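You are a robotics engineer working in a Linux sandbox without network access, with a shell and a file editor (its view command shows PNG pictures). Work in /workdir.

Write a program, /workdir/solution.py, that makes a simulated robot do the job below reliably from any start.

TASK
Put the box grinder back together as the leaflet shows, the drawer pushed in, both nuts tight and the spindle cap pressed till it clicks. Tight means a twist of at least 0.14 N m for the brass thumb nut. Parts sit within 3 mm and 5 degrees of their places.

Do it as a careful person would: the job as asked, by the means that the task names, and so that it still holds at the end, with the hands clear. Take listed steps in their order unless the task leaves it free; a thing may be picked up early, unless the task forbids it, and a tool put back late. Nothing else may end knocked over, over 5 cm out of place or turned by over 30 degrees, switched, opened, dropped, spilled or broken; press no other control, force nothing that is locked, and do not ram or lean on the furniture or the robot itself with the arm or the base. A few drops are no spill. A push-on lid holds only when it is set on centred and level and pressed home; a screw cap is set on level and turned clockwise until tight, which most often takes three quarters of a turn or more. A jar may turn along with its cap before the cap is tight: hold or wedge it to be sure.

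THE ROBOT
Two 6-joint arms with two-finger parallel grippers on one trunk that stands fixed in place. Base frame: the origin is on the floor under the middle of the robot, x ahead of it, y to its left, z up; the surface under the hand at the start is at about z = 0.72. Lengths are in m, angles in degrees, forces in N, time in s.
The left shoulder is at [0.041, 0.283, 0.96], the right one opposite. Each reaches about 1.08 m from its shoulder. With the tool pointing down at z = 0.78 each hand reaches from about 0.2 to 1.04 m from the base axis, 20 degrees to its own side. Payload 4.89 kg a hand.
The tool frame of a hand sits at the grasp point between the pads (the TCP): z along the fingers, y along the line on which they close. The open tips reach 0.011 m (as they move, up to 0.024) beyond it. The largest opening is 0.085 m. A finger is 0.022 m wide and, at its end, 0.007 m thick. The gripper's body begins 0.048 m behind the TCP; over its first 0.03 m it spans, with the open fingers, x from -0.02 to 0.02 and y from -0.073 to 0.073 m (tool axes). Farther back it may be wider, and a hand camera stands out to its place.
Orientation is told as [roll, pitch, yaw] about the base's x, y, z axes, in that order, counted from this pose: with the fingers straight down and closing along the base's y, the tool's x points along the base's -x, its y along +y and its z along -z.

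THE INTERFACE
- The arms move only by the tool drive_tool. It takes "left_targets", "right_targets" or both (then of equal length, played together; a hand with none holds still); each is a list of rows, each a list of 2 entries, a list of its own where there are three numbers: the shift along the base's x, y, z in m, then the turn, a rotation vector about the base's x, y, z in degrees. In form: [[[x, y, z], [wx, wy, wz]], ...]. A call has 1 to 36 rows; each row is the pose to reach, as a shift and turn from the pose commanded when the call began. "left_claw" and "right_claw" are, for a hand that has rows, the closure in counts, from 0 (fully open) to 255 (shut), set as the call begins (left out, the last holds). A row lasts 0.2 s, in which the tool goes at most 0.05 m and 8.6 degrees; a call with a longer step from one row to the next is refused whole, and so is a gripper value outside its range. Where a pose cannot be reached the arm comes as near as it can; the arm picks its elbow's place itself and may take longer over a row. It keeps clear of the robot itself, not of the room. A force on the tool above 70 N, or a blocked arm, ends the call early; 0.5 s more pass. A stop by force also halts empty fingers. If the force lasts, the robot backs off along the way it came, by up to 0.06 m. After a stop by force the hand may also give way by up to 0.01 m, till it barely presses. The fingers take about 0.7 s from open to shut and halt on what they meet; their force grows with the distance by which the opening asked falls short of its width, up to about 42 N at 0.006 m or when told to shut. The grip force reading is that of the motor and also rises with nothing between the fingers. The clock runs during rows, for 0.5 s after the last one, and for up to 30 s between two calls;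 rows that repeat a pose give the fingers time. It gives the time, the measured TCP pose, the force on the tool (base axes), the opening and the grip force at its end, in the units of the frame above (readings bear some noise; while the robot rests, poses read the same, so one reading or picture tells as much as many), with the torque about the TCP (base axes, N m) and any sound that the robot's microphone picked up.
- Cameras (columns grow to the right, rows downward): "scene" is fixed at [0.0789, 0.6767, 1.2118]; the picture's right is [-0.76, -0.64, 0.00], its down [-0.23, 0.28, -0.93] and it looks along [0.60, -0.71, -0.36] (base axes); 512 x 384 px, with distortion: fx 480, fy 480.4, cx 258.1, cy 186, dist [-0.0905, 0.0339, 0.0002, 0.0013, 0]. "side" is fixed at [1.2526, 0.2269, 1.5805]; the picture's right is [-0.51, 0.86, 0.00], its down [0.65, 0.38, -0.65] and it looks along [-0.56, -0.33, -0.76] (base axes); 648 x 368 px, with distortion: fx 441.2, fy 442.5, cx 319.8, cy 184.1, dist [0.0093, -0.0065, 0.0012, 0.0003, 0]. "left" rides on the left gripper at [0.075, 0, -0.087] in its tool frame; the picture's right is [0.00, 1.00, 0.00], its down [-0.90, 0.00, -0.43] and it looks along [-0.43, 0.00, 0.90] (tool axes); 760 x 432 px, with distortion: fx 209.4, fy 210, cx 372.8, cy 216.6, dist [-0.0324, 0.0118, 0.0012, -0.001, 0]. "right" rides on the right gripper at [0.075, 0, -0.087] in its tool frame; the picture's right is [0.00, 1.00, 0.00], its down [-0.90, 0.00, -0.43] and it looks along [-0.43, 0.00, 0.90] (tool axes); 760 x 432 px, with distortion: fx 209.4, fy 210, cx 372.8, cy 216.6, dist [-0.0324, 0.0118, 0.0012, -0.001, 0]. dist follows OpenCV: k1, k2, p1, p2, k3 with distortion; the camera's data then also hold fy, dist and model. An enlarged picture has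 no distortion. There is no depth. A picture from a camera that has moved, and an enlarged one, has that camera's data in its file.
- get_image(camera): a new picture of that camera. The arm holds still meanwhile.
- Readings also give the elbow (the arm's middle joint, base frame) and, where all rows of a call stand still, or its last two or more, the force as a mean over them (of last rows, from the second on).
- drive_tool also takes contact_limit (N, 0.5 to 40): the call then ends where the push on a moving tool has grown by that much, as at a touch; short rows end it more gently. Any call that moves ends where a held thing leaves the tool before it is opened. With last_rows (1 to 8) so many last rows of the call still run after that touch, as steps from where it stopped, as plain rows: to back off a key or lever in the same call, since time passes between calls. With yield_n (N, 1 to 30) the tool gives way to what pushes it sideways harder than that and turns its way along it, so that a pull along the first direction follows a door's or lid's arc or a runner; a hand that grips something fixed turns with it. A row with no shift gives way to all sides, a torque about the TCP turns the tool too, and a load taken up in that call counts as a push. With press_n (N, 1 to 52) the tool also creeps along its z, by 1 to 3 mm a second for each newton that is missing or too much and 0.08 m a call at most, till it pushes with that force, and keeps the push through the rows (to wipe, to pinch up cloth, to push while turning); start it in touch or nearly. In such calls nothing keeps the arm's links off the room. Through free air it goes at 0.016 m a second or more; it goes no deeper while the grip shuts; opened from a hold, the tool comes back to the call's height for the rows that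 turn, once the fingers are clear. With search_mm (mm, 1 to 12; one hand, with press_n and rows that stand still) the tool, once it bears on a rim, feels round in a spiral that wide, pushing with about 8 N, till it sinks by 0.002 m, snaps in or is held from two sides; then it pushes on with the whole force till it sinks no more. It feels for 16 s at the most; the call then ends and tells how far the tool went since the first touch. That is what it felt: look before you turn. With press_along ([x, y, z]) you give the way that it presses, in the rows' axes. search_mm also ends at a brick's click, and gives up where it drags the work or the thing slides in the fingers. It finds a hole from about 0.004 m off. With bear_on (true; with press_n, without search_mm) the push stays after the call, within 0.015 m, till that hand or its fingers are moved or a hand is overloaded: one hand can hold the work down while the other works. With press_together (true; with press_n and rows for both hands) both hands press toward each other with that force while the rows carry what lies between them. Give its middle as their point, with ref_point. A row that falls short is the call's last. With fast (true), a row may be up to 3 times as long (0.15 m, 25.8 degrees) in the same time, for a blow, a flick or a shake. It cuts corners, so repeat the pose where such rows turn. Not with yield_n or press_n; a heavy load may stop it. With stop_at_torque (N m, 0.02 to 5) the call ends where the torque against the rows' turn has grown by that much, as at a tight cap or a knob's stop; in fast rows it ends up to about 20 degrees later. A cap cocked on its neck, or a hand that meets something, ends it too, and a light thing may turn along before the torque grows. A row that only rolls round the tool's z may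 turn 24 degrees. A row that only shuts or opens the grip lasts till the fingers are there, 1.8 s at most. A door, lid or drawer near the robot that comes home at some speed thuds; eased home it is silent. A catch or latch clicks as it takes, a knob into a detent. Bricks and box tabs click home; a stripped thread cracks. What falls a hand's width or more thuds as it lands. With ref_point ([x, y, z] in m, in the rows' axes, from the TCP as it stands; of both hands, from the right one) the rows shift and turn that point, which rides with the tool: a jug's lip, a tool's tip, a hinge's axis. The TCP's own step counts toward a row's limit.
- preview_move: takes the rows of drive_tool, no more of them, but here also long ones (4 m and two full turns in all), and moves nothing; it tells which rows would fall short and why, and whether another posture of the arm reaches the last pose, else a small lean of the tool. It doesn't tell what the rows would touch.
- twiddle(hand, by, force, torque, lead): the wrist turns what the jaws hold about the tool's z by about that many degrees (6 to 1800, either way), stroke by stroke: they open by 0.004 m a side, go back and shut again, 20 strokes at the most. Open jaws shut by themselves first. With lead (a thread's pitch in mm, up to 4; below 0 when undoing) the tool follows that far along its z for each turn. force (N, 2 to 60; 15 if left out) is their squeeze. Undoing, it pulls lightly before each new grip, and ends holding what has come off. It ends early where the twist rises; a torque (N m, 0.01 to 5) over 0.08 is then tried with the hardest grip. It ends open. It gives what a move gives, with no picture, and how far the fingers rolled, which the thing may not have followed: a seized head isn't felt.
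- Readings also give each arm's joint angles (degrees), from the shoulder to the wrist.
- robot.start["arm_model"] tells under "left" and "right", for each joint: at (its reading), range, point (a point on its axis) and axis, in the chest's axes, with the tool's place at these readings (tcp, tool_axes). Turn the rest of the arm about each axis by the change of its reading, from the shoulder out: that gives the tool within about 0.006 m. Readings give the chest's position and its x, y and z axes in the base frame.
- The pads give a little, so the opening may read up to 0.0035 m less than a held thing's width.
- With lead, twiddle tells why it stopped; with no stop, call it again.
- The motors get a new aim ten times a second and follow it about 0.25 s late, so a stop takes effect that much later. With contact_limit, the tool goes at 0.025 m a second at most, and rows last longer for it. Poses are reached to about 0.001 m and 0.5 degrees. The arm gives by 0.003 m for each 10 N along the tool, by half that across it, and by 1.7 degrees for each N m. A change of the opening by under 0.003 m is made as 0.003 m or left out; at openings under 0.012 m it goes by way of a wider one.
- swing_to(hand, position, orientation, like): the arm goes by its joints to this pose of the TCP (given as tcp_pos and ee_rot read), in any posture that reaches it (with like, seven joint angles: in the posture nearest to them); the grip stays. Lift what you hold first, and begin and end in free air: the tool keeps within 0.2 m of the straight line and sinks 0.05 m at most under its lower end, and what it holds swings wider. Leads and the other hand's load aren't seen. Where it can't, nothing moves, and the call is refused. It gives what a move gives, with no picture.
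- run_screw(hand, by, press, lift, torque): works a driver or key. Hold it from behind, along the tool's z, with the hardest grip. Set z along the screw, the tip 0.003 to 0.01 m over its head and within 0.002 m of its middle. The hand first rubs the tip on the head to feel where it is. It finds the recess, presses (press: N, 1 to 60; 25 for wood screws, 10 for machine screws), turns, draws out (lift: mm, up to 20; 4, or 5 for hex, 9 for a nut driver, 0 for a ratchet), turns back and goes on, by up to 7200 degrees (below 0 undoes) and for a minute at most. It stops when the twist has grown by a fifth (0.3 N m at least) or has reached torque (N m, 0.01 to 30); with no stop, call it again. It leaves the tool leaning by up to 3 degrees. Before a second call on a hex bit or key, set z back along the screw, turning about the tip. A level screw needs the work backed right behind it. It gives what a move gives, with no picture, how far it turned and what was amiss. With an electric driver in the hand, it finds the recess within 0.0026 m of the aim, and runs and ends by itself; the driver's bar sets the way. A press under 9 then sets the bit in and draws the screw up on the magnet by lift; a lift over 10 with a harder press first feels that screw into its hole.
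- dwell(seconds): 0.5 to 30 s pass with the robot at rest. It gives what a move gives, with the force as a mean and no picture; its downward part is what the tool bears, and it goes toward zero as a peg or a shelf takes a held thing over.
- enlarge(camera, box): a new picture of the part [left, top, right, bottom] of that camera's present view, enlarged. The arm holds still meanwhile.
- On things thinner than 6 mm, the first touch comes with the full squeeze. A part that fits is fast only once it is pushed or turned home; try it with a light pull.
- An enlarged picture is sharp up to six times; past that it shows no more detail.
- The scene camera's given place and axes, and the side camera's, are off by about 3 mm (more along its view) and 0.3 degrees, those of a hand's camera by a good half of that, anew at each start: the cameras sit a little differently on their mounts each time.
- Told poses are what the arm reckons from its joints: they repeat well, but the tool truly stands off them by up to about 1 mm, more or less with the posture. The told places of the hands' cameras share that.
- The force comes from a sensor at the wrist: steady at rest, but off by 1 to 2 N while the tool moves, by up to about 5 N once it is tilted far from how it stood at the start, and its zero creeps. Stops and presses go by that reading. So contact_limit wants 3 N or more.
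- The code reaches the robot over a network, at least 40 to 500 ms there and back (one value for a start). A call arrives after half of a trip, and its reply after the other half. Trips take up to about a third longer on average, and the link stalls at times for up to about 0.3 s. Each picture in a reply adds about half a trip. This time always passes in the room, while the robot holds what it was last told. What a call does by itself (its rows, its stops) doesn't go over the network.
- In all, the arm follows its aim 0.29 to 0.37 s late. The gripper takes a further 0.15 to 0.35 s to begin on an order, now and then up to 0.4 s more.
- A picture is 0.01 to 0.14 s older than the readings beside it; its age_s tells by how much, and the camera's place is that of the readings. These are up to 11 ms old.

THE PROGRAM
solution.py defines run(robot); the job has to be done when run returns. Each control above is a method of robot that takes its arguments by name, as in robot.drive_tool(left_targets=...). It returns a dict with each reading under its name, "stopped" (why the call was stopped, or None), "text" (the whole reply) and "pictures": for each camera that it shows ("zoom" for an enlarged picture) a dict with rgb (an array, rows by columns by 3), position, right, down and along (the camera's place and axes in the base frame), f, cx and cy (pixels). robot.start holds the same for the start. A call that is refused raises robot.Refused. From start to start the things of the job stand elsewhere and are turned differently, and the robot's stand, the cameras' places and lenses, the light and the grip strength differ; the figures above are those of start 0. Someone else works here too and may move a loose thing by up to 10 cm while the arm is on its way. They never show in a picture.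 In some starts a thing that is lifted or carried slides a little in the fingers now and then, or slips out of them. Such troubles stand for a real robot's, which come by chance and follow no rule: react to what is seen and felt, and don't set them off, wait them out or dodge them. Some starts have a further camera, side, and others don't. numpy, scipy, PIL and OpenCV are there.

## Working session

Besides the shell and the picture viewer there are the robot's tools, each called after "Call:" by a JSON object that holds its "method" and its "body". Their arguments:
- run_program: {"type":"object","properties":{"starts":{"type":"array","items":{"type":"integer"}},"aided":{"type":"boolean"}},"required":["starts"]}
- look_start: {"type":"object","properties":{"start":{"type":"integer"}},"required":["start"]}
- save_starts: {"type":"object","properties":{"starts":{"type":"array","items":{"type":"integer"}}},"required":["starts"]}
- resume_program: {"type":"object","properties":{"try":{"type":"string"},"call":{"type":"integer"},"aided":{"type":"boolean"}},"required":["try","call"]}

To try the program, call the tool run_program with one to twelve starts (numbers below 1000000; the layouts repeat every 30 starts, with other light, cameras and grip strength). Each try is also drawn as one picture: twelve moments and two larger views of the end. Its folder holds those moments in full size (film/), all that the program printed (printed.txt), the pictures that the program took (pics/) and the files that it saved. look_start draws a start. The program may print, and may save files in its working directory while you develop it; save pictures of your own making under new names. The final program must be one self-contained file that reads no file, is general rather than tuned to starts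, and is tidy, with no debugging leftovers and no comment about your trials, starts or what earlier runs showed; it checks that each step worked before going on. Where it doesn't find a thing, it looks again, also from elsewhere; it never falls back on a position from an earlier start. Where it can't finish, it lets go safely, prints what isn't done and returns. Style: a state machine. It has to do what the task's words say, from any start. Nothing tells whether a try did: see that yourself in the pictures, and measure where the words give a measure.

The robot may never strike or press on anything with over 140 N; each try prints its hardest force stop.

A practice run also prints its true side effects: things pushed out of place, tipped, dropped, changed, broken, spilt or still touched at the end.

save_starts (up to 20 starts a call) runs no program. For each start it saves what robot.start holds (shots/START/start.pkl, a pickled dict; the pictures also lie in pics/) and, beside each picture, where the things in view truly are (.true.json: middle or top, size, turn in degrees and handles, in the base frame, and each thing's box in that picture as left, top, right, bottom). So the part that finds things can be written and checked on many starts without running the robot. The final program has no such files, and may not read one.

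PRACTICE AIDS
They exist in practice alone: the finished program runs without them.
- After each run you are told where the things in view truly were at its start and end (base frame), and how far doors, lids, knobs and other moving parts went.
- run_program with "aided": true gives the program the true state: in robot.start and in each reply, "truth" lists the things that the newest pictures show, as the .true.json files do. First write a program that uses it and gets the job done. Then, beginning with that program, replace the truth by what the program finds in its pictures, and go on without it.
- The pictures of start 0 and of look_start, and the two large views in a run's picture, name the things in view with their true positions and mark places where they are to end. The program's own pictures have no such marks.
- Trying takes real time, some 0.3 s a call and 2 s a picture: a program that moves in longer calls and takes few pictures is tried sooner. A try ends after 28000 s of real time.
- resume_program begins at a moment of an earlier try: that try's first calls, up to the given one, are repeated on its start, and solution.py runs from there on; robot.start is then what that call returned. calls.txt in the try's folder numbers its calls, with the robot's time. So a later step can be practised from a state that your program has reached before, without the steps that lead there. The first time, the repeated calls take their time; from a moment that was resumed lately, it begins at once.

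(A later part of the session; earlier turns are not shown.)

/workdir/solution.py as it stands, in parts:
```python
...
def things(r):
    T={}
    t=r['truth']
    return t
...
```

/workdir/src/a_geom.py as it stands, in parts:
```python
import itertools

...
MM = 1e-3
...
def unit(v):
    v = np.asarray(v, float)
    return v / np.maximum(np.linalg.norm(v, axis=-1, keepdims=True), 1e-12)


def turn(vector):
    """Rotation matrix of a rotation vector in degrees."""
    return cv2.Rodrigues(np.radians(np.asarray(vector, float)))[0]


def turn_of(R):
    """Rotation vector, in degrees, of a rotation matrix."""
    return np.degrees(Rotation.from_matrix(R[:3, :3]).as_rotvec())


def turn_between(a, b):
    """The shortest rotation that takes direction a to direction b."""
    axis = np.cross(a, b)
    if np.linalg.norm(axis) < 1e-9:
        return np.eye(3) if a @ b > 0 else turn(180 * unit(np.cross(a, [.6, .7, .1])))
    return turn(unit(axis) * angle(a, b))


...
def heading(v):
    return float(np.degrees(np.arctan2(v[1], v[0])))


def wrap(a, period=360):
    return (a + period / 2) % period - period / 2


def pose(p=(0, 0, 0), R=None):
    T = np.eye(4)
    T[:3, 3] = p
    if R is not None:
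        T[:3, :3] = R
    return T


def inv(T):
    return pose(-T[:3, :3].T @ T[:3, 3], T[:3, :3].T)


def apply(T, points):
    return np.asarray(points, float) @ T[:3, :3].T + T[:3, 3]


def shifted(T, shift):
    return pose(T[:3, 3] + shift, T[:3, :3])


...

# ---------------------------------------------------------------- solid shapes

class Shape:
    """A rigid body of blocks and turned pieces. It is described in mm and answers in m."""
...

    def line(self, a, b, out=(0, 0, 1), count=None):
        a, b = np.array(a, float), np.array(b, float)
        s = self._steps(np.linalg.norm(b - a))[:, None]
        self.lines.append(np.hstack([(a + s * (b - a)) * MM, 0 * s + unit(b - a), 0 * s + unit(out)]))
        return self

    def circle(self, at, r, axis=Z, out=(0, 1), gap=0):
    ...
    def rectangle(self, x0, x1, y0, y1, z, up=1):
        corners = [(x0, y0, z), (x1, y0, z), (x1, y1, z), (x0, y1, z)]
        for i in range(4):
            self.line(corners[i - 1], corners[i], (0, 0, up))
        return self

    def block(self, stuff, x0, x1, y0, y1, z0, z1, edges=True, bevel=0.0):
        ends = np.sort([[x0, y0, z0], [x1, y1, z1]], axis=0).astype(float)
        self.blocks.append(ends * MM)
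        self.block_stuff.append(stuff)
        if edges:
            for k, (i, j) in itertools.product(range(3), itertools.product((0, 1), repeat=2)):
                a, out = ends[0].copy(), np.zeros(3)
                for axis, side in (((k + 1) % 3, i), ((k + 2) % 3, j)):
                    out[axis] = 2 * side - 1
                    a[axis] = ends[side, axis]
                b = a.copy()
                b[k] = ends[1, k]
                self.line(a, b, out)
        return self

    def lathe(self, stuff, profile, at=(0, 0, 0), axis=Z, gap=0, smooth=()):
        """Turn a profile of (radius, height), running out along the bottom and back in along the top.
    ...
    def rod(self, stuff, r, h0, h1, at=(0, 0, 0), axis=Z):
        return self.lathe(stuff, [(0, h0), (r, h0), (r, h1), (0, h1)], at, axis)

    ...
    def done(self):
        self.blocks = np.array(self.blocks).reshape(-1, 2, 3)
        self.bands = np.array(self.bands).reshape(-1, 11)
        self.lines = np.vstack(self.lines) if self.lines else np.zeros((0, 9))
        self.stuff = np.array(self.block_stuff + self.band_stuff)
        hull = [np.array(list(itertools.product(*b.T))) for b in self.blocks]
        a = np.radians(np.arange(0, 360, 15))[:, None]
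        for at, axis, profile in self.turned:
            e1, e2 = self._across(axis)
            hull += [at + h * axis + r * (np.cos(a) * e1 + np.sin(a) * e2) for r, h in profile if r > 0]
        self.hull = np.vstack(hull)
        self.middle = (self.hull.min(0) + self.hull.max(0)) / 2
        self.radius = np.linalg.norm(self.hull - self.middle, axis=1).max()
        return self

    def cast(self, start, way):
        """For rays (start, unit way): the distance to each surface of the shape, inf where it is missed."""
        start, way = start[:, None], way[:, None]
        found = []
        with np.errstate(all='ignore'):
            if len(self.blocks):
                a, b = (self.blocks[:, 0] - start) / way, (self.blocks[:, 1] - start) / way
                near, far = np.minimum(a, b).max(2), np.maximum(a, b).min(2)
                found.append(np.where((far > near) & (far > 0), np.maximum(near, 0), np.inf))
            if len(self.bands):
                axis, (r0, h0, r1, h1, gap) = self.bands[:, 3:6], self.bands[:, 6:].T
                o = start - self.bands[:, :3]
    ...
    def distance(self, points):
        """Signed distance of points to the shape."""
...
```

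View /workdir/v/a.png

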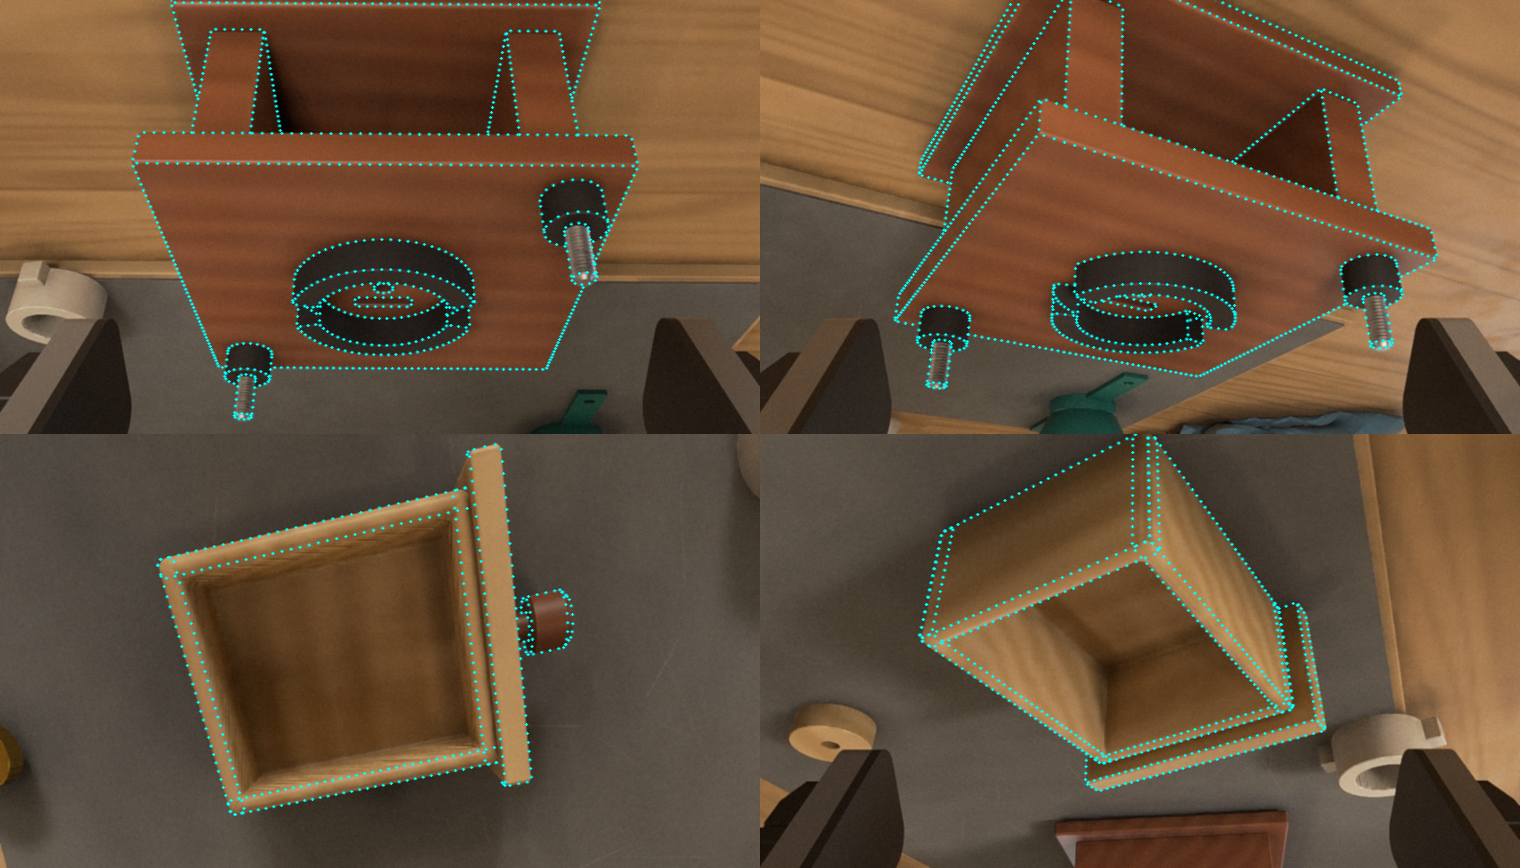

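```bash
cd /workdir
cat > src/b_models.py <<'E'


# ---------------------------------------------------------------- the parts of the grinder

WALNUT, PINE, BLACK, STEEL, WHITE, GREEN, BRASS = range(7)

BOX_FLOOR, BOX_TOP, BOSS_TOP, STUD_TOP = 6.5, 65.5, 75.5, 90.0      # heights above the box's foot, mm
STUD = 48.1                                                         # the studs stand at +-(STUD, STUD)


def box_shape():
    s = Shape(3).block(WALNUT, -62, 62, -62, 62, 0, BOX_FLOOR).block(WALNUT, -62, 62, -62, 62, 56, BOX_TOP)
    s.block(WALNUT, -36.3, 36.3, 36, 52, BOX_FLOOR, 56, edges=False).line((-52, 52, BOX_FLOOR), (52, 52, BOX_FLOOR))
    s.spacing = 2
    for k in (-1, 1):
        s.block(WALNUT, 36.3 * k, 52 * k, -52, 52, BOX_FLOOR, 56, edges=False)
        s.line((52 * k, -52, BOX_FLOOR), (52 * k, 52, BOX_FLOOR)).line((52 * k, -52, BOX_FLOOR), (36.3 * k, -52, BOX_FLOOR))
        s.line((36.3 * k, -52, BOX_FLOOR), (36.3 * k, 0, BOX_FLOOR))
        for x, y in ((52, -52), (52, 52), (36.3, -52)):
            s.line((x * k, y, BOX_FLOOR), (x * k, y, 56), (k if x == 52 else -k, np.sign(y), 0))
        s.rod(BLACK, 8, BOX_TOP, BOSS_TOP, (k * STUD, k * STUD, 0))
        s.lathe(STEEL, [(0, BOSS_TOP), (3, BOSS_TOP), (3, STUD_TOP), (0, STUD_TOP)], (k * STUD, k * STUD, 0), smooth=(2,))
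        s.rectangle(-8.8, 8.8, 6.2 * k, 11.8 * k, BOX_TOP)
    s.circle((0, 0, BOX_TOP), 3.1)
    return s.lathe(BLACK, [(20.6, BOX_TOP), (28, BOX_TOP), (28, BOSS_TOP), (20.6, BOSS_TOP)], gap=15.3).done()


def drawer_shape():
    s = Shape(2.5).block(PINE, -41.6, 41.6, -39, -31, 0, 44.3)
    for x0, x1, y0, y1, z1 in ((-35, 35, -31, 54, 4), (-35, -30.5, -31, 54, 39), (30.5, 35, -31, 54, 39),
                               (-35, 35, 49.5, 54, 39), (-35, 35, -31, -26.5, 39)):
        s.block(PINE, x0, x1, y0, y1, 0, z1, edges=False)
    s.rectangle(-34.6, 34.6, -31, 53.6, 38.6).rectangle(-30.5, 30.5, -26.5, 49.5, 39)
    s.rectangle(-30, 30, -26, 49, 4.2).rectangle(-35, 35, -31, 54, .3)
    for k in (-1, 1):
        s.line((34.7 * k, 53.7, 0), (34.7 * k, 53.7, 39), (k, 1, 0))
    s.spacing = 1.5
    return s.lathe(WALNUT, [(0, 39), (4, 39), (4, 46), (7.9, 46), (7.9, 56.3), (6, 58.2), (0, 58.2)], (0, 0, 23), -Y).done()


def ring_shape():
    s = Shape(2).lathe(WHITE, [(12.9, 0), (20, 0), (20, 19.7), (12.9, 19.7)])
    s.spacing = 1
    return s.block(WHITE, 19.3, 26, -4.6, 4.6, 0, 9).block(WHITE, -19.3, -26, -4.6, 4.6, 0, 9).done()


def spindle_shape():
    s = Shape(1.5).rod(STEEL, 2.5, 0, 6).lathe(WHITE, [(0, 6), (12.3, 6), (12.3, 9), (6.6, 27), (0, 27)], smooth=(2,))
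    s.lathe(STEEL, [(0, 27), (6.5, 27), (6.5, 49.3), (3.9, 49.3), (3.9, 61), (0, 61)])
    return s.block(STEEL, -2.85, 2.85, -2.85, 2.85, 61, 77).rod(STEEL, 2.35, 77, 86.5).done()


def hopper_shape():
    s = Shape(2.5).lathe(GREEN, [(20.3, 0), (24.3, 0), (24.3, 10), (37.3, 37.2), (34.1, 37.2), (20.3, 10)])
    for k in (-1, 1):
        s.block(GREEN, 22.7 * k, 78.3 * k, -8.9, 8.9, 0, 2.8).block(GREEN, 7 * k, 33.5 * k, -5, 5, 32, 37)
    s.spacing = 1.5
    s.circle((68, 0, 2.8), 3.4).circle((-68, 0, 2.8), 3.4)
    return s.lathe(BRASS, [(4.1, 32), (8.6, 32), (8.6, 43), (4.1, 43)]).done()


def nut_shape():
    return Shape(1.2).lathe(BRASS, [(3.2, 0), (6.8, 0), (6.8, 4), (10.8, 4), (10.8, 13.6), (3.2, 13.6)]).done()


def crank_shape():
    s = Shape(1.5).block(STEEL, -9, 9, -9, 9, 0, 13).block(STEEL, 9, 79.3, -6, 6, 0, 2.6)
    s.rectangle(-3, 3, -3, 3, 13).rectangle(-3, 3, -3, 3, 0, up=-1)
    return s.lathe(PINE, [(0, 5), (11, 5), (11, 27.3), (8, 30.3), (0, 30.3)], (71.8, 0, 0)).done()


def cap_shape():
    profile = [(2.4, 0), (8.9, 0), (8.9, 9.5), (8.3, 12.7), (4.5, 14.8), (0, 15.6), (0, 9), (2.4, 9)]
    return Shape(1.2).lathe(BLACK, profile, smooth=(4, 7)).done()


SHAPES = dict(box=box_shape(), drawer=drawer_shape(), ring=ring_shape(), spindle=spindle_shape(),
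              hopper=hopper_shape(), nut=nut_shape(), crank=crank_shape(), cap=cap_shape())


# ---------------------------------------------------------------- the gripper, in the tool frame

OPEN = .0852
DOWN = np.diag([-1., 1., -1.])


def tip_reach(width):
    """How far the finger tips reach beyond the TCP at this opening."""
    return np.sqrt(.0575 ** 2 - (width / 2 - .0057) ** 2) - .033


@functools.lru_cache(None)
def gripper_shape(width_mm, with_camera=True):
    h, t = width_mm / 2, tip_reach(width_mm * MM) / MM
    s = Shape()
    for k in (-1, 1):
        for x, y0, y1, z0, z1 in ((11, h, h + 7.3, t - 37.5, t), (7.5, h + 7.3, h + 13.5, t - 37.5, t - 7.5),
                                  (14, h, h + 15, t - 56, t - 37.5), (14, h + 15, h + 31, t - 58, t - 43),
                                  (14, h + 10, 44 + .69 * h, t - 72, t - 58), (14, 30, 63 + .24 * h, -95, t - 72),
                                  (20, 5, h + 14, -80, t - 56)):
            s.block(BLACK, -x, x, y0 * k, y1 * k, z0, z1, edges=False)
    s.block(BLACK, -20, 20, -38, 38, -100, -48, edges=False).block(BLACK, -30, 30, -38, 38, -100, -80, edges=False)
    if with_camera:
        s.block(BLACK, -38, 38, -38, 38, -205, -100, edges=False).block(BLACK, -56, -30, -20, 20, -140, -84, edges=False)
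        s.block(BLACK, 38, 100, -18, 18, -126, -84, edges=False)
    return s.done()
E
sed -i 's/^import itertools/import functools\nimport itertools/; s/def line(self, a, b, out=(0, 0, 1), count=None)/def line(self, a, b, out=(0, 0, 1))/; s/, edges=True, bevel=0.0)/, edges=True)/' src/a_geom.py
python3 - <<'E'
import pickle,sys,numpy as np
sys.path.insert(0,'src')
from a_geom import *
np.set_printoptions(precision=4,suppress=True)
for s in (0,1,2,5,17,33):
    d=pickle.load(open(f'shots/{s}/start.pkl','rb'))
    for h in('left','right'):
        z=d['pictures'][h]; C=pose(z['position'],np.stack([z['right'],z['down'],z['along']],1))
        T=pose(d[h+'_tcp_pos'],Rotation.from_euler('xyz',d[h+'_ee_rot'],degrees=True).as_matrix()@np.diag([-1.,1,-1]))
        M=inv(T)@C; print(s,h,M[:3,3],M[:3,2],z['f'],z['cx'],z['cy'],z['rgb'].shape,z['dist'][:2])
E
```

```text
0 left [ 0.0746  0.0005 -0.0862] [-0.43   -0.0008  0.9028] 209.4 372.8 216.6 (432, 760, 3) [-0.0324  0.0118]
0 right [ 0.0747 -0.0003 -0.0875] [-0.4308 -0.001   0.9025] 209.4 372.8 216.6 (432, 760, 3) [-0.0324  0.0118]
1 left [ 0.0745  0.0006 -0.0859] [-0.4301  0.0009  0.9028] 209.4 372.8 216.6 (432, 760, 3) [-0.0324  0.0118]
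1 right [ 0.0752 -0.     -0.087 ] [-0.4302  0.0017  0.9027] 209.4 372.8 216.6 (432, 760, 3) [-0.0324  0.0118]
2 left [ 0.0748  0.0004 -0.0861] [-0.4301 -0.0016  0.9027] 209.4 372.8 216.6 (432, 760, 3) [-0.0324  0.0118]
2 right [ 0.0747  0.0001 -0.0869] [-0.4298 -0.0016  0.9029] 209.4 372.8 216.6 (432, 760, 3) [-0.0324  0.0118]
5 left [ 0.0744  0.0005 -0.0862] [-0.4312 -0.0005  0.9022] 209.4 372.8 216.6 (432, 760, 3) [-0.0324  0.0118]
5 right [ 0.0754  0.     -0.087 ] [-0.4322  0.      0.9018] 209.4 372.8 216.6 (432, 760, 3) [-0.0324  0.0118]
17 left [ 0.0746  0.0007 -0.0862] [-0.4312 -0.002   0.9023] 209.4 372.8 216.6 (432, 760, 3) [-0.0324  0.0118]
17 right [ 0.0749 -0.0002 -0.0872] [-0.4315 -0.0012  0.9021] 209.4 372.8 216.6 (432, 760, 3) [-0.0324  0.0118]
33 left [ 0.0746  0.0006 -0.0859] [-0.4317  0.0004  0.902 ] 209.4 372.8 216.6 (432, 760, 3) [-0.0324  0.0118]
33 right [ 0.0749 -0.     -0.0872] [-0.4313  0.0018  0.9022] 209.4 372.8 216.6 (432, 760, 3) [-0.0324  0.0118]
```

```bash
cd /workdir; python3 - <<'E'
import pickle,sys,numpy as np
sys.path.insert(0,'src')
from a_geom import *
np.set_printoptions(precision=2,suppress=True)
N=np.array([[0,1,0],[-.9026,0,-.4305],[-.4305,0,.9026]]).T
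for r,st in(('006',2),('007',3)):
  for z in pickle.load(open(f'runs/{r}_start9/log.pkl','rb'))[::st]:
    C=pose(z['position'],np.stack([z['right'],z['down'],z['along']],1)); M=inv(pose(z['tcp'],z['R']))@C
    print(z['hand'],M[:3,3]*1000,turn_of(M[:3,:3]@N.T),z['tcp'],z['box'],z['f'],z['cx'],z['cy'])
E
```

```text
right [ 74.95  -0.03 -87.03] [-0.02  0.11  0.03] [0.83 0.01 0.94] [234, 40, 510, 197] 562.7 380.9 486.6
right [ 75.05   0.46 -87.09] [0.03 0.04 0.12] [ 0.74 -0.09  0.88] [247, 145, 498, 287] 625.0 380.1 219.4
right [ 74.93   0.31 -87.29] [0.01 0.03 0.1 ] [ 0.74 -0.01  0.86] [297, 173, 449, 259] 1040.4 378.5 220.3
right [ 74.86  -0.04 -87.01] [0.03 0.07 0.04] [ 0.59 -0.1   0.8 ] [309, 180, 435, 252] 1257.7 384.5 221.0
right [ 75.15   0.02 -87.23] [-0.01  0.08  0.08] [ 0.76 -0.23  0.88] [251, 49, 493, 186] 642.7 381.3 527.0
right [ 75.29   0.06 -87.04] [-0.1   0.04  0.04] [ 0.67 -0.3   0.84] [263, 154, 482, 278] 718.5 380.3 219.7
right [ 75.     0.23 -87.38] [-0.    0.13  0.04] [ 0.84 -0.3   0.82] [294, 172, 450, 261] 1013.9 383.5 217.8
right [ 75.05   0.07 -87.23] [-0.01  0.05  0.01] [ 0.79 -0.37  0.83] [309, 84, 436, 156] 1231.7 380.9 790.7
right [ 75.35  -0.08 -87.1 ] [-0.    0.15  0.01] [ 0.91 -0.35  0.83] [309, 82, 436, 154] 1231.7 380.6 802.7
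left [ 74.7   0.3 -86.1] [0.03 0.07 0.06] [0.9  0.18 0.88] [261, 55, 483, 181] 701.2 381.6 553.1
left [ 74.27   0.72 -86.23] [0.09 0.04 0.04] [0.81 0.23 0.85] [271, 159, 473, 274] 780.3 382.3 217.9
left [ 74.73   0.44 -85.9 ] [0.05 0.07 0.03] [0.86 0.11 0.85] [296, 172, 449, 259] 1033.7 380.9 222.7
left [ 74.46   0.69 -86.07] [ 0.11  0.06 -0.08] [0.58 0.13 1.12] [190, 35, 555, 243] 425.7 379.2 379.3
right [ 75.15   0.1  -87.33] [0.08 0.06 0.11] [ 0.58 -0.08  0.98] [140, 141, 605, 406] 334.3 379.0 126.0
left [ 74.39   0.57 -85.66] [ 0.11 -0.04 -0.08] [0.58 0.07 1.06] [283, 89, 463, 191] 870.1 378.2 539.4
right [ 75.15   0.1  -87.33] [0.08 0.07 0.11] [ 0.58 -0.08  0.98] [140, 141, 605, 406] 334.3 379.0 126.0
left [ 74.59   0.61 -85.83] [ 0.18 -0.06 -0.08] [0.58 0.03 1.  ] [309, 116, 435, 188] 1246.8 384.1 604.2
left [ 74.87   1.03 -86.48] [ 0.19 -0.09 -0.07] [0.58 0.02 1.  ] [309, 122, 436, 194] 1240.1 381.1 566.1
left [ 74.6    0.96 -86.22] [ 0.22 -0.06 -0.07] [0.58 0.02 1.  ] [309, 122, 436, 194] 1240.1 381.1 566.1
left [ 74.71   1.31 -86.01] [ 0.2  -0.08 -0.1 ] [0.58 0.03 1.01] [294, 106, 451, 196] 995.3 380.7 531.9
```

```bash
cd /workdir; cat > src/d_arm.py <<'E'


# ---------------------------------------------------------------- the arms

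ROW_SHIFT, ROW_TURN, MOST_ROWS = .045, 8.0, 36


class Trouble(Exception):
    """A step did not work out."""


class Arm:
    """One arm with its gripper and its camera."""

    def __init__(self, robot, name):
        self.robot, self.name = robot, name
        model = robot.start['arm_model'][name]
        point, axis = np.array(model['point']), np.array(model['axis'])
        self.side = axis[0, 2]
        self.base = robot.start['chest position'] + point[0]
        self.upper, self.fore = (np.linalg.norm(np.cross(point[i] - point[j], axis[1])) for i, j in ((3, 1), (4, 3)))
        self.offset = (point[5] - point[0]) @ axis[1]
        self.wrist = abs((point[6] - point[5]) @ axis[5])
        self.hand = abs((model['tcp'] - point[5]) @ axis[6])
        self.limits = np.array(model['range'])[[0, 1, 3, 4, 5, 6]]
        self.lens = robot.start['pictures'][name]
        self.read(robot.start)
        self.told_mounts = [inv(self.pose) @ camera_pose(self.lens)]
        self.mount = self.told_mounts[0]        # the camera in the tool frame
        self.held = None                        # the thing between the fingers
        self.grip = None                        # its pose in the tool frame

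    def read(self, reply):
        R = Rotation.from_euler('xyz', reply[self.name + '_ee_rot'], degrees=True).as_matrix() @ DOWN
        self.pose = pose(reply[self.name + '_tcp_pos'], R)
        self.width = reply[self.name + '_gripper_width']
        self.force = np.array(reply.get(self.name + '_mean force', reply[self.name + '_force']))
        self.torque = np.array(reply[self.name + '_torque'])
        self.reply = reply

    def call(self, control, **arguments):
        self.read(getattr(self.robot, control)(**arguments))
        return self.reply

    # ------------------------------------------------------------ kinematics

    def posture(self, T):
        """Joint angles, and the places of elbow, wrist joints and flange, at a tool pose; None if out of reach."""
        t = T[:3, 2]
        inner = T[:3, 3] - self.hand * t
        v = inner - self.base
        if np.hypot(*v[:2]) < .25:
            return None
        azimuth = np.arctan2(v[1], v[0]) - np.arcsin(self.offset / np.hypot(*v[:2]))
        e = np.array([np.cos(azimuth), np.sin(azimuth), 0])
        n = np.array([-e[1], e[0], 0])
        roll = unit([-t[2] * n[1], t[2] * n[0], t[0] * n[1] - t[1] * n[0]])
        outer = inner - self.wrist * roll
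        out, up = (outer - self.base) @ e, outer[2] - self.base[2]
        bend = (out ** 2 + up ** 2 - self.upper ** 2 - self.fore ** 2) / (2 * self.upper * self.fore)
        if abs(bend) > np.cos(np.radians(16)) or abs(t @ n) > .9:
            return None
        elbow = np.arccos(bend)
        lift = np.arctan2(out, up) - np.arctan2(self.fore * np.sin(elbow), self.upper + self.fore * bend)
        pitch = np.arctan2(-roll[2], roll @ e)
        spin = np.arctan2(roll @ T[:3, 1], -roll @ T[:3, 0])
        q = np.degrees([self.side * azimuth, lift, elbow, lift + elbow - pitch,
                        np.pi / 2 - self.side * np.arcsin(t @ n), self.side * spin])
        if (q < self.limits[:, 0] + 4).any() or (q > self.limits[:, 1] - 4).any():
            return None
        joint = self.base + self.upper * (np.sin(lift) * e + np.cos(lift) * Z)
        return q, np.array([joint, outer - self.offset * n, outer, inner, T[:3, 3] - .19 * t])

    def reaches(self, T):
        return self.posture(T) is not None

    def bearing(self, point):
        """The heading from the shoulder to a point."""
        return heading(point - self.base)

    def line(self, start, goal, shift=ROW_SHIFT, degrees=ROW_TURN, pivot=np.zeros(3)):
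        """Poses from start to goal, rolling the way that the wrist allows; None if they are out of reach.
        The pivot, a point of the tool frame, goes in a straight line."""
        swing = turn_of(turn_between(start[:3, 2], goal[:3, 2]))
        roll = heading((turn(swing) @ start[:3, :3]).T @ goal[:3, 0])
        a, b = apply(start, pivot), apply(goal, pivot)
        for spin in (roll, roll - np.copysign(360, roll)):
            n = int(np.ceil(max(1, np.linalg.norm(b - a) / shift, np.hypot(spin, np.linalg.norm(swing)) / degrees)))
            path = []
            for s in np.arange(n + 1) / n:
                R = turn(s * swing) @ start[:3, :3] @ turn(s * spin * Z)
                path.append(pose(a + s * (b - a) - R @ pivot, R))
            postures = [self.posture(T) for T in path]
            if all(postures[1:]) and np.abs(np.diff([p[0][5] for p in postures if p])).max(initial=0) < 90:
                return path[1:]
        return None

    # ------------------------------------------------------------ motion

    def rows(self, path):
        return [[(T[:3, 3] - self.pose[:3, 3]).tolist(), turn_of(T[:3, :3] @ self.pose[:3, :3].T).tolist()] for T in path]

    def follow(self, path, opening=None, **options):
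        """Drive through these poses; tells why the arm stopped early, or None."""
        if opening is not None:
            options[self.name + '_claw'] = int(np.clip(round(254 * (1 - opening / OPEN)), 0, 255))
        while path:
            rows = list(itertools.takewhile(lambda row: np.linalg.norm(row[1]) < 170, self.rows(path[:MOST_ROWS])))
            if self.call('drive_tool', **{self.name + '_targets': rows}, **options)['stopped']:
                return self.reply['stopped']
            path = path[len(rows):]
        return None

    def move(self, goal, speed=.2, **options):
        """Go straight to a pose."""
        path = self.line(self.pose, goal, min(ROW_SHIFT, speed * .2))
        if path is None:
            raise Trouble(f'the {self.name} arm does not reach there')
        return self.follow(path + [goal], **options)

    def set_opening(self, width):
        self.follow([self.pose], opening=width)

    # ------------------------------------------------------------ the camera

    def picture(self, points, zoom=6.0):
        """An enlarged picture that shows all these points."""
        q = apply(inv(self.pose @ self.mount), points)
        q = q[:, :2] / np.maximum(q[:, 2:], .02)
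        r2 = np.minimum((q * q).sum(1, keepdims=True), 3)
        uv = q * (1 + self.lens['dist'][0] * r2 + self.lens['dist'][1] * r2 * r2) * self.lens['f']
        uv += [self.lens['cx'], self.lens['cy']]
        size = np.array(self.lens['rgb'].shape[1::-1])
        lo, hi = np.clip(uv.min(0), 0, size), np.clip(uv.max(0), 0, size)
        half = size / 2 * min(1, max(1 / zoom, *((hi - lo) / size)))
        middle = np.clip((lo + hi) / 2, half, size - half)
        box = [int(round(v)) for v in (*(middle - half), *(middle + half))]
        data = self.call('enlarge', camera=self.name, box=box)['pictures']['zoom']
        self.told_mounts.append(inv(self.pose) @ camera_pose(data))
        self.pose = camera_pose(data) @ inv(mean_pose(self.told_mounts))
        return View(data, self.pose @ self.mount, self.pose, self.width, self.name)
E
cat >> src/a_geom.py <<'E'
E
python3 - <<'E'
s=open('/workdir/src/a_geom.py').read()
s=s.replace('''# ---------------------------------------------------------------- solid shapes''','''def mean_pose(poses):
    mean = np.mean(poses, axis=0)
    u, _, vt = np.linalg.svd(mean[:3, :3])
    return pose(mean[:3, 3], u @ vt)


def camera_pose(data):
    return mean_pose([pose(data['position'], np.stack([data['right'], data['down'], data['along']], axis=1))])


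# ---------------------------------------------------------------- solid shapes''')
s=s.replace('''        self.radius = np.linalg.norm(self.hull - self.middle, axis=1).max()
        return self
''','''        self.radius = np.linalg.norm(self.hull - self.middle, axis=1).max()
        return self

    @functools.cached_property
    def skin(self):
        """Points all over the surface, a few mm apart."""
        step = max(2 * MM, self.radius / 16)
        lo, hi = self.hull.min(0), self.hull.max(0)
        grid = np.stack(np.meshgrid(*[np.linspace(a, b, int((b - a) / step) + 2) for a, b in zip(lo, hi)]), -1).reshape(-1, 3)
        grid = grid[np.abs(self.distance(grid)) < step / 2]
        d = self.distance(grid)
        slope = unit(np.stack([self.distance(grid + 1e-5 * e) - d for e in (X, Y, Z)], axis=1))
        return np.vstack([grid - d[:, None] * slope, self.lines[::2, :3], self.hull[::3]])
''')
open('/workdir/src/a_geom.py','w').write(s)
E
cat > src/e_world.py <<'E'


# ---------------------------------------------------------------- what stands where

BOARD_SIZE, BOARD_HEIGHT = np.array([.30, .62]), .009
LEAFLET_WIDTH, LEAFLET_HEIGHT, LEAFLET_LEAN = .42, .265, .134
LINK_RADIUS = .048


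class Thing:
    def __init__(self, name, kind):
        self.name, self.kind, self.shape = name, kind, SHAPES[kind]
        self.pose = None
        self.fitted = False

    @property
    def middle(self):
        return apply(self.pose, self.shape.middle)


class World:
    def __init__(self):
        names = ('box', 'drawer', 'ring', 'spindle', 'hopper', 'nut 1', 'nut 2', 'crank', 'cap')
        self.things = {name: Thing(name, name.split()[0]) for name in names}
        self.table = .72
        self.board = None                   # the pose of the work board's top
        self.clutter = np.zeros((0, 3))     # points on everything else that stands on the table
        self.sides = (-np.inf, np.inf)      # the range of y that is known to be free of furniture

    def __getitem__(self, name):
        return self.things[name]

    def off_board(self, points):
        """How far points lie outside the board's edge; negative on the board."""
        if self.board is None:
            return np.full(np.shape(points)[:-1], np.inf)
        return (np.abs(apply(inv(self.board), points)[..., :2]) - BOARD_SIZE / 2).max(-1)

    def floor(self, points, margin=0.0):
        return self.table + BOARD_HEIGHT * (self.off_board(points) < margin)

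    def obstacles(self, skip=()):
        return np.vstack([self.clutter] + [apply(t.pose, t.shape.skin) for t in self.things.values()
                                           if t.pose is not None and t not in skip])

    def clearance(self, arm, T, width, points, load=None, most=.03):
        """The gap between these points and the arm at tool pose T, with the load (shape, grip) if given."""
        posture = arm.posture(T)
        if posture is None:
            return -1.0
        links = posture[1]
        gaps = [most, links[:, 2].min() - LINK_RADIUS - self.table - BOARD_HEIGHT]
        low = links[links[:, 2] < self.table + .45, 1]
        if len(low):
            gaps += [low.min() - LINK_RADIUS - self.sides[0], self.sides[1] - low.max() - LINK_RADIUS]
        tall = points[points[:, 2] > links[:, 2].min() - LINK_RADIUS - most]
        for a, b in zip(links, links[1:]) if len(tall) else ():
            s = np.clip((tall - a) @ (b - a) / ((b - a) @ (b - a)), 0, 1)
            gaps.append(np.linalg.norm(tall - a - s[:, None] * (b - a), axis=1).min() - LINK_RADIUS)
        for shape, place in [(gripper_shape(round(width / MM)), T)] + ([(load[0], T @ load[1])] if load else []):
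            q = apply(inv(place), points)
            q = q[((q > shape.hull.min(0) - most) & (q < shape.hull.max(0) + most)).all(1)]
            if len(q):
                gaps.append(shape.distance(q).min())
        return min(gaps)

    def headroom(self, shape, T):
        """The gap between a shape and the table or board under it."""
        points = apply(T, shape.hull)
        return (points[:, 2] - self.floor(points, .003)).min()

    def route(self, arm, goal, width):
        """A path to the goal that keeps clear of everything; None if there is none."""
        points = self.obstacles([arm.held])
        load = (arm.held.shape, arm.grip) if arm.held else None

        def gap(T):
            gaps = [self.clearance(arm, T, width, points, load), self.headroom(gripper_shape(round(width / MM)), T)]
            return min(gaps + [self.headroom(load[0], T @ load[1])] * bool(load))

        def raised(T, height, back):
            toward = unit((arm.base - T[:3, 3]) * [1, 1, 0])
            for pull in np.arange(back, .3, .02):
                above = shifted(T, toward * pull + Z * max(0, height - T[2, 3]))
                if arm.reaches(shifted(above, -.005 * toward)):
                    break
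            return above

        start = arm.pose
        if not arm.reaches(goal):
            return None
        ends = [(T[:3, 3], gap(T)) for T in (start, goal)]
        routes = [[goal]] + [[raised(start, self.table + height, back), raised(goal, self.table + height, back), goal]
                             for back in (0, .06, .15) for height in (.12, .16, .2, .25, .32)]
        for stations in routes:
            legs = [arm.line(a, b) for a, b in zip([start] + stations, stations) if not np.allclose(a, b, atol=1e-5)]
            if not all(legs):
                continue
            path = sum(legs, [])
            probes = path + [shifted(a, (b - a)[:3, 3] / 2) for a, b in zip([start] + path, path)]
            if all(gap(T) > min([.02] + [g - .002 + .2 * np.linalg.norm(T[:3, 3] - p) for p, g in ends]) for T in probes):
                return path
        return None

    def travel(self, arm, goal, opening=None):
        """Take the hand to a pose through free air."""
        path = self.route(arm, goal, max(arm.width, opening or 0))
        if path is None:
            raise Trouble(f'the {arm.name} arm finds no free way')
        stopped = arm.follow(path + [goal], opening=opening)
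        if stopped:
            raise Trouble(f'the {arm.name} arm was stopped on its way: {stopped}')
E
cat > src/c_vision.py <<'E'


class View:
    def __init__(self, data, camera, tool, width, hand):
        self.data, self.camera, self.tool, self.width, self.hand = data, camera, tool, width, hand
E
cat > exp/collect.py <<'E'
import pickle
def run(robot):
    L,R=Arm(robot,'left'),Arm(robot,'right'); W=World(); log=[]
    names={'grinder box':'box','grounds drawer':'drawer','burr ring':'ring','burr spindle':'spindle','grinder hopper':'hopper','brass thumb nut':'nut','grinder crank':'crank','spindle cap':'cap'}
    truth=[t for t in robot.start['truth'] if t['name'] in names]
    def rec(arm,v,tag,**k):
        d=dict(v.data); d['rgb']=cv2.imencode('.png',d['rgb'])[1] if 0 else None
        log.append(dict(data=d,tag=tag,hand=arm.name,tool=v.tool,width=v.width,told=mean_pose(arm.told_mounts),**k))
    def both(TL,TR,**k):
        a,b=L.line(L.pose,TL)+[TL],R.line(R.pose,TR)+[TR]; n=max(len(a),len(b)); a+=[TL]*(n-len(a)); b+=[TR]*(n-len(b))
        r=robot.drive_tool(left_targets=L.rows(a),right_targets=R.rows(b),**k); L.read(r); R.read(r)
    def fingers(arm):
        t=tip_reach(arm.width); h=arm.width/2+.012
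        rec(arm,arm.picture(apply(arm.pose,[[.011,h,t+.005],[.011,-h,t+.005],[.011,h,t-.055],[-.011,-h,t-.04]])),'fingers')
    def survey(arm):
        rec(arm,arm.picture(apply(arm.pose@arm.mount,[[0,-.92,1],[0,.1,1]])),'survey')
    for i,(x,pitch,yl,yr) in enumerate([(.66,0,.34,-.14),(.66,0,.10,-.38),(.82,-15,.10,-.38),(.82,-15,.34,-.14)]):
        Rr=turn(pitch*Y)@DOWN
        both(pose((x,yl,1.03),Rr),pose((x,yr,1.03),Rr),**(dict(left_claw=190,right_claw=190) if i==0 else dict(left_claw=0,right_claw=0)))
        for a in(L,R):
            if i<2: fingers(a)
            survey(a)
    hop=[t for t in truth if 'hopper' in t['name']][0]['centre']
    x0=hop[0]+.115; y1=hop[1]-.40
    W.clutter=np.array([[x0+.506*z,y,.72+z] for z in np.arange(0,.27,.015) for y in np.arange(y1-.46,y1,.015)]+[[x,y,.83] for x in np.arange(hop[0]-.08,hop[0]+.2,.02) for y in np.arange(hop[1]+.08,hop[1]+.3,.02)]+[[t['centre'][0]+a,t['centre'][1]+b,.825] for t in truth if 'box' in t['name'] or 'spindle'==names[t['name']] for a in(-.05,0,.05) for b in(-.05,0,.05)])
    park={a:pose((.5,-.4*a.side,1.05),DOWN) for a in(L,R)}
    W.travel(L,park[L])
    items=[(names[t['name']],np.array(t['centre'])) for t in truth]
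    rng=np.random.default_rng(int(L.lens['rgb'].sum()))
    items.sort(key=lambda k:k[1][1]); cur=R
    for kind,c in items:
        arm=R if c[1]<0 else L
        if arm is not cur: W.travel(cur,park[cur]); cur=arm
        c=c+rng.normal(0,.003,3)*[1,1,0]
        rad=SHAPES[kind].radius+.012; dist=.19+.8*rad; pts=W.obstacles(); ok=False
        back=min(.45,.55-rad/dist)
        for pitch,dy in sorted(itertools.product((0,-15,-30,-45),(0,20,-20,40,-40)),key=lambda k:-k[0]+abs(k[1])*.5):
            Rr=turn((wrap(arm.bearing(c))*.6+dy)*Z)@turn(pitch*Y)@DOWN
            Ts=[pose(c-Rr@(dist*unit(r)+arm.mount[:3,3]),Rr) for r in((0,.35,1),(-back,-.35,1))]
            if all(W.clearance(arm,T,OPEN,pts)>.02 for T in Ts): ok=True; break
        if not ok: print('no view',kind); continue
        for T in Ts:
            try: W.travel(arm,T)
            except Trouble as e: print(kind,e); continue
            err=(arm.pose-T)[:3,3]
            if np.abs(err).max()>.003: print('err',kind,err)
            C=arm.pose@arm.mount
            rec(arm,arm.picture([c+s*rad*C[:3,k] for s in(-1,1) for k in(0,1)]),kind,seed=c)
    q=cur.posture(cur.pose)[0]; print(np.abs(q-np.array(cur.reply[cur.name+'_joint angles'])[[0,1,3,4,5,6]]).max().round(1))
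    pickle.dump(dict(log=log,truth=robot.start['truth']),open('log.pkl','wb'))
E
cat src/[a-e]_*.py exp/collect.py > solution.py; python3 -c "
import solution as S,pickle,numpy as np
class R: start=pickle.load(open('shots/0/start.pkl','rb'))
for h in('left','right'):
    a=S.Arm(R,h); print(a.posture(a.pose)[0].round(1),R.start[h+'_joint angles'],a.posture(a.pose)[1][0],R.start[h+'_elbow'],a.upper,a.fore,a.offset,a.wrist,a.hand)
print({k:len(s.skin) for k,s in S.SHAPES.items()})
"
```

```text
[  8.   11.   95.4 106.3  90.    8. ] [8.0, 11.0, 0.0, 95.3, 106.2, 90.0, 8.0] [0.14014051 0.40871353 1.37732061] [0.139, 0.4019, 1.3769] 0.4249598838566111 0.39198726453057686 -0.13396174 0.09995244999999998 0.24203224000000004
[  3.5  17.6  84.8 102.4  90.    3.5] [3.5, 17.7, 0.0, 84.7, 102.3, 90.0, 3.5] [ 0.18859628 -0.41211479  1.3652112 ] [0.188, -0.4049, 1.365] 0.42504454108628853 0.391997898380935 0.13397079999999997 0.10000431 0.24208065999999998
{'box': 3752, 'drawer': 2850, 'ring': 1922, 'spindle': 894, 'hopper': 1388, 'nut': 614, 'crank': 973, 'cap': 475}
```

Call:
{"method": "run_program", "body": {"starts": [30,34,35], "aided": true}}

```text
start 30: the program crashed; ended at 3 s after 2 calls; force stops 0; side effects: none; picture: runs/008_start30/film.png
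truly, at the start (base frame, m): grinder box middle [0.677, -0.042, 0.775], turned -23.0 degrees; grounds drawer middle [0.554, -0.185, 0.749], turned -88.0 degrees; burr ring middle [0.555, 0.205, 0.735], turned -66.0 degrees; burr spindle middle [0.878, -0.105, 0.764], turned 61.0 degrees; grinder hopper middle [0.775, 0.275, 0.751], turned 0.0 degrees; grinder crank middle [0.873, -0.304, 0.732], turned 73.0 degrees; brass thumb nut middle [0.672, -0.263, 0.736], turned -78.0 degrees; brass thumb nut middle [0.677, -0.199, 0.736], turned 132.0 degrees; spindle cap middle [0.784, -0.273, 0.737], turned 165.0 degrees; grey work board middle [0.715, 0.03, 0.73], turned -90.0 degrees
truly, at the end (base frame, m): grinder box middle [0.677, -0.042, 0.775], turned -23.0 degrees; grounds drawer middle [0.554, -0.185, 0.749], turned -88.0 degrees; burr ring middle [0.555, 0.205, 0.735], turned -66.0 degrees; burr spindle middle [0.878, -0.105, 0.764], turned 61.0 degrees; grinder hopper middle [0.775, 0.275, 0.751], turned 0.0 degrees; grinder crank middle [0.873, -0.304, 0.732], turned 73.0 degrees; brass thumb nut middle [0.672, -0.263, 0.736], turned -78.0 degrees; brass thumb nut middle [0.677, -0.199, 0.736], turned 132.0 degrees; spindle cap middle [0.784, -0.273, 0.737], turned 165.0 degrees; grey work board middle [0.715, 0.03, 0.73], turned -90.0 degrees; blue shorts middle [0.826, 0.483, 0.752], its own corners (two of the hem, then the upper outer ends) [[0.813, 0.437, 0.721], [0.939, 0.449, 0.721], [0.944, 0.557, 0.726], [0.813, 0.583, 0.723]], the middle of its top edge [0.903, 0.508, 0.721], 18% lying open
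Traceback (most recent call last):
  File "solution.py", line 668, in run
    if i<2: fingers(a)
            ~~~~~~~^^^
  File "solution.py", line 661, in fingers
    rec(arm,arm.picture(apply(arm.pose,[[.011,h,t+.005],[.011,-h,t+.005],[.011,h,t-.055],[-.011,-h,t-.04]])),'fingers')
            ~~~~~~~~~~~^^^^^^^^^^^^^^^^^^^^^^^^^^^^^^^^^^^^^^^^^^^^^^^^^^^^^^^^^^^^^^^^^^^^^^^^^^^^^^^^^^^^^
  File "solution.py", line 532, in picture
    data = self.call('enlarge', camera=self.name, box=box)['pictures']['zoom']
           ~~~~~~~~~^^^^^^^^^^^^^^^^^^^^^^^^^^^^^^^^^^^^^^
  File "solution.py", line 436, in call
    self.read(getattr(self.robot, control)(**arguments))
    ~~~~~~~~~^^^^^^^^^^^^^^^^^^^^^^^^^^^^^^^^^^^^^^^^^^^
  File "solution.py", line 428, in read
    R = Rotation.from_euler('xyz', reply[self.name + '_ee_rot'], degrees=True).as_matrix() @ DOWN
                                   ~~~~~^^^^^^^^^^^^^^^^^^^^^^^
KeyError: 'left_ee_rot'

start 34: the program crashed; ended at 3 s after 2 calls; force stops 0; side effects: none; picture: runs/008_start34/film.png
truly, at the start (base frame, m): grinder box middle [0.764, -0.006, 0.775], turned -2.0 degrees; grounds drawer middle [0.666, -0.162, 0.751], turned -114.0 degrees; burr ring middle [0.674, 0.227, 0.739], turned 108.0 degrees; burr spindle middle [0.936, 0.028, 0.772], turned 43.0 degrees; grinder hopper middle [0.875, 0.175, 0.751], turned 0.0 degrees; grinder crank middle [0.83, -0.4, 0.735], turned -159.0 degrees; brass thumb nut middle [0.743, -0.398, 0.731], turned 7.0 degrees; brass thumb nut middle [0.924, -0.389, 0.728], turned 2.0 degrees; spindle cap middle [0.897, -0.293, 0.737], turned -118.0 degrees; grey work board middle [0.815, -0.07, 0.73], turned -90.0 degrees
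truly, at the end (base frame, m): grinder box middle [0.764, -0.006, 0.775], turned -2.0 degrees; grounds drawer middle [0.666, -0.162, 0.751], turned -114.0 degrees; burr ring middle [0.674, 0.227, 0.739], turned 108.0 degrees; burr spindle middle [0.936, 0.028, 0.772], turned 43.0 degrees; grinder hopper middle [0.875, 0.175, 0.751], turned 0.0 degrees; grinder crank middle [0.83, -0.4, 0.735], turned -159.0 degrees; brass thumb nut middle [0.743, -0.398, 0.731], turned 7.0 degrees; brass thumb nut middle [0.924, -0.389, 0.728], turned 2.0 degrees; spindle cap middle [0.897, -0.293, 0.737], turned -118.0 degrees; grey work board middle [0.815, -0.07, 0.73], turned -90.0 degrees; blue shorts middle [0.926, 0.383, 0.752], its own corners (two of the hem, then the upper outer ends) [[0.913, 0.337, 0.721], [1.039, 0.349, 0.721], [1.044, 0.457, 0.726], [0.913, 0.483, 0.723]], the middle of its top edge [1.003, 0.408, 0.721], 18% lying open
Traceback (most recent call last):
  File "solution.py", line 668, in run
    if i<2: fingers(a)
            ~~~~~~~^^^
  File "solution.py", line 661, in fingers
    rec(arm,arm.picture(apply(arm.pose,[[.011,h,t+.005],[.011,-h,t+.005],[.011,h,t-.055],[-.011,-h,t-.04]])),'fingers')
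            ~~~~~~~~~~~^^^^^^^^^^^^^^^^^^^^^^^^^^^^^^^^^^^^^^^^^^^^^^^^^^^^^^^^^^^^^^^^^^^^^^^^^^^^^^^^^^^^^
  File "solution.py", line 532, in picture
    data = self.call('enlarge', camera=self.name, box=box)['pictures']['zoom']
           ~~~~~~~~~^^^^^^^^^^^^^^^^^^^^^^^^^^^^^^^^^^^^^^
  File "solution.py", line 436, in call
    self.read(getattr(self.robot, control)(**arguments))
    ~~~~~~~~~^^^^^^^^^^^^^^^^^^^^^^^^^^^^^^^^^^^^^^^^^^^
  File "solution.py", line 428, in read
    R = Rotation.from_euler('xyz', reply[self.name + '_ee_rot'], degrees=True).as_matrix() @ DOWN
                                   ~~~~~^^^^^^^^^^^^^^^^^^^^^^^
KeyError: 'left_ee_rot'

start 35: the program crashed; ended at 2 s after 2 calls; force stops 0; side effects: none; picture: runs/008_start35/film.png
truly, at the start (base frame, m): grinder box middle [0.822, 0.108, 0.775], turned 145.0 degrees; grounds drawer middle [0.75, -0.065, 0.751], turned -88.0 degrees; burr ring middle [0.718, 0.273, 0.739], turned 77.0 degrees; burr spindle middle [1.028, 0.078, 0.728], turned 92.0 degrees; grinder hopper middle [0.861, 0.328, 0.751], turned 2.0 degrees; grinder crank middle [0.832, -0.245, 0.742], turned 89.0 degrees; brass thumb nut middle [0.933, -0.178, 0.736], turned 36.0 degrees; brass thumb nut middle [0.732, -0.205, 0.736], turned -19.0 degrees; spindle cap middle [0.892, -0.211, 0.737], turned 120.0 degrees
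truly, at the end (base frame, m): grinder box middle [0.822, 0.108, 0.775], turned 145.0 degrees; grounds drawer middle [0.75, -0.065, 0.751], turned -88.0 degrees; burr ring middle [0.718, 0.273, 0.739], turned 77.0 degrees; burr spindle middle [1.028, 0.078, 0.728], turned 92.0 degrees; grinder hopper middle [0.861, 0.328, 0.751], turned 2.0 degrees; grinder crank middle [0.832, -0.245, 0.742], turned 89.0 degrees; brass thumb nut middle [0.933, -0.178, 0.736], turned 36.0 degrees; brass thumb nut middle [0.732, -0.205, 0.736], turned -19.0 degrees; spindle cap middle [0.892, -0.211, 0.737], turned 120.0 degrees; grey work board middle [0.808, 0.081, 0.73], turned -88.0 degrees; blue shorts middle [0.926, 0.533, 0.752], its own corners (two of the hem, then the upper outer ends) [[0.913, 0.487, 0.721], [1.039, 0.499, 0.721], [1.045, 0.607, 0.726], [0.913, 0.633, 0.723]], the middle of its top edge [1.003, 0.558, 0.721], 18% lying open
Traceback (most recent call last):
  File "solution.py", line 668, in run
    if i<2: fingers(a)
            ~~~~~~~^^^
  File "solution.py", line 661, in fingers
    rec(arm,arm.picture(apply(arm.pose,[[.011,h,t+.005],[.011,-h,t+.005],[.011,h,t-.055],[-.011,-h,t-.04]])),'fingers')
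            ~~~~~~~~~~~^^^^^^^^^^^^^^^^^^^^^^^^^^^^^^^^^^^^^^^^^^^^^^^^^^^^^^^^^^^^^^^^^^^^^^^^^^^^^^^^^^^^^
  File "solution.py", line 532, in picture
    data = self.call('enlarge', camera=self.name, box=box)['pictures']['zoom']
           ~~~~~~~~~^^^^^^^^^^^^^^^^^^^^^^^^^^^^^^^^^^^^^^
  File "solution.py", line 436, in call
    self.read(getattr(self.robot, control)(**arguments))
    ~~~~~~~~~^^^^^^^^^^^^^^^^^^^^^^^^^^^^^^^^^^^^^^^^^^^
  File "solution.py", line 428, in read
    R = Rotation.from_euler('xyz', reply[self.name + '_ee_rot'], degrees=True).as_matrix() @ DOWN
                                   ~~~~~^^^^^^^^^^^^^^^^^^^^^^^
KeyError: 'left_ee_rot'
```

```bash
ls /workdir/runs
```

```text
003_start0
004_start9
005_start9
006_start9
007_start9
008_start30
008_start34
008_start35
```

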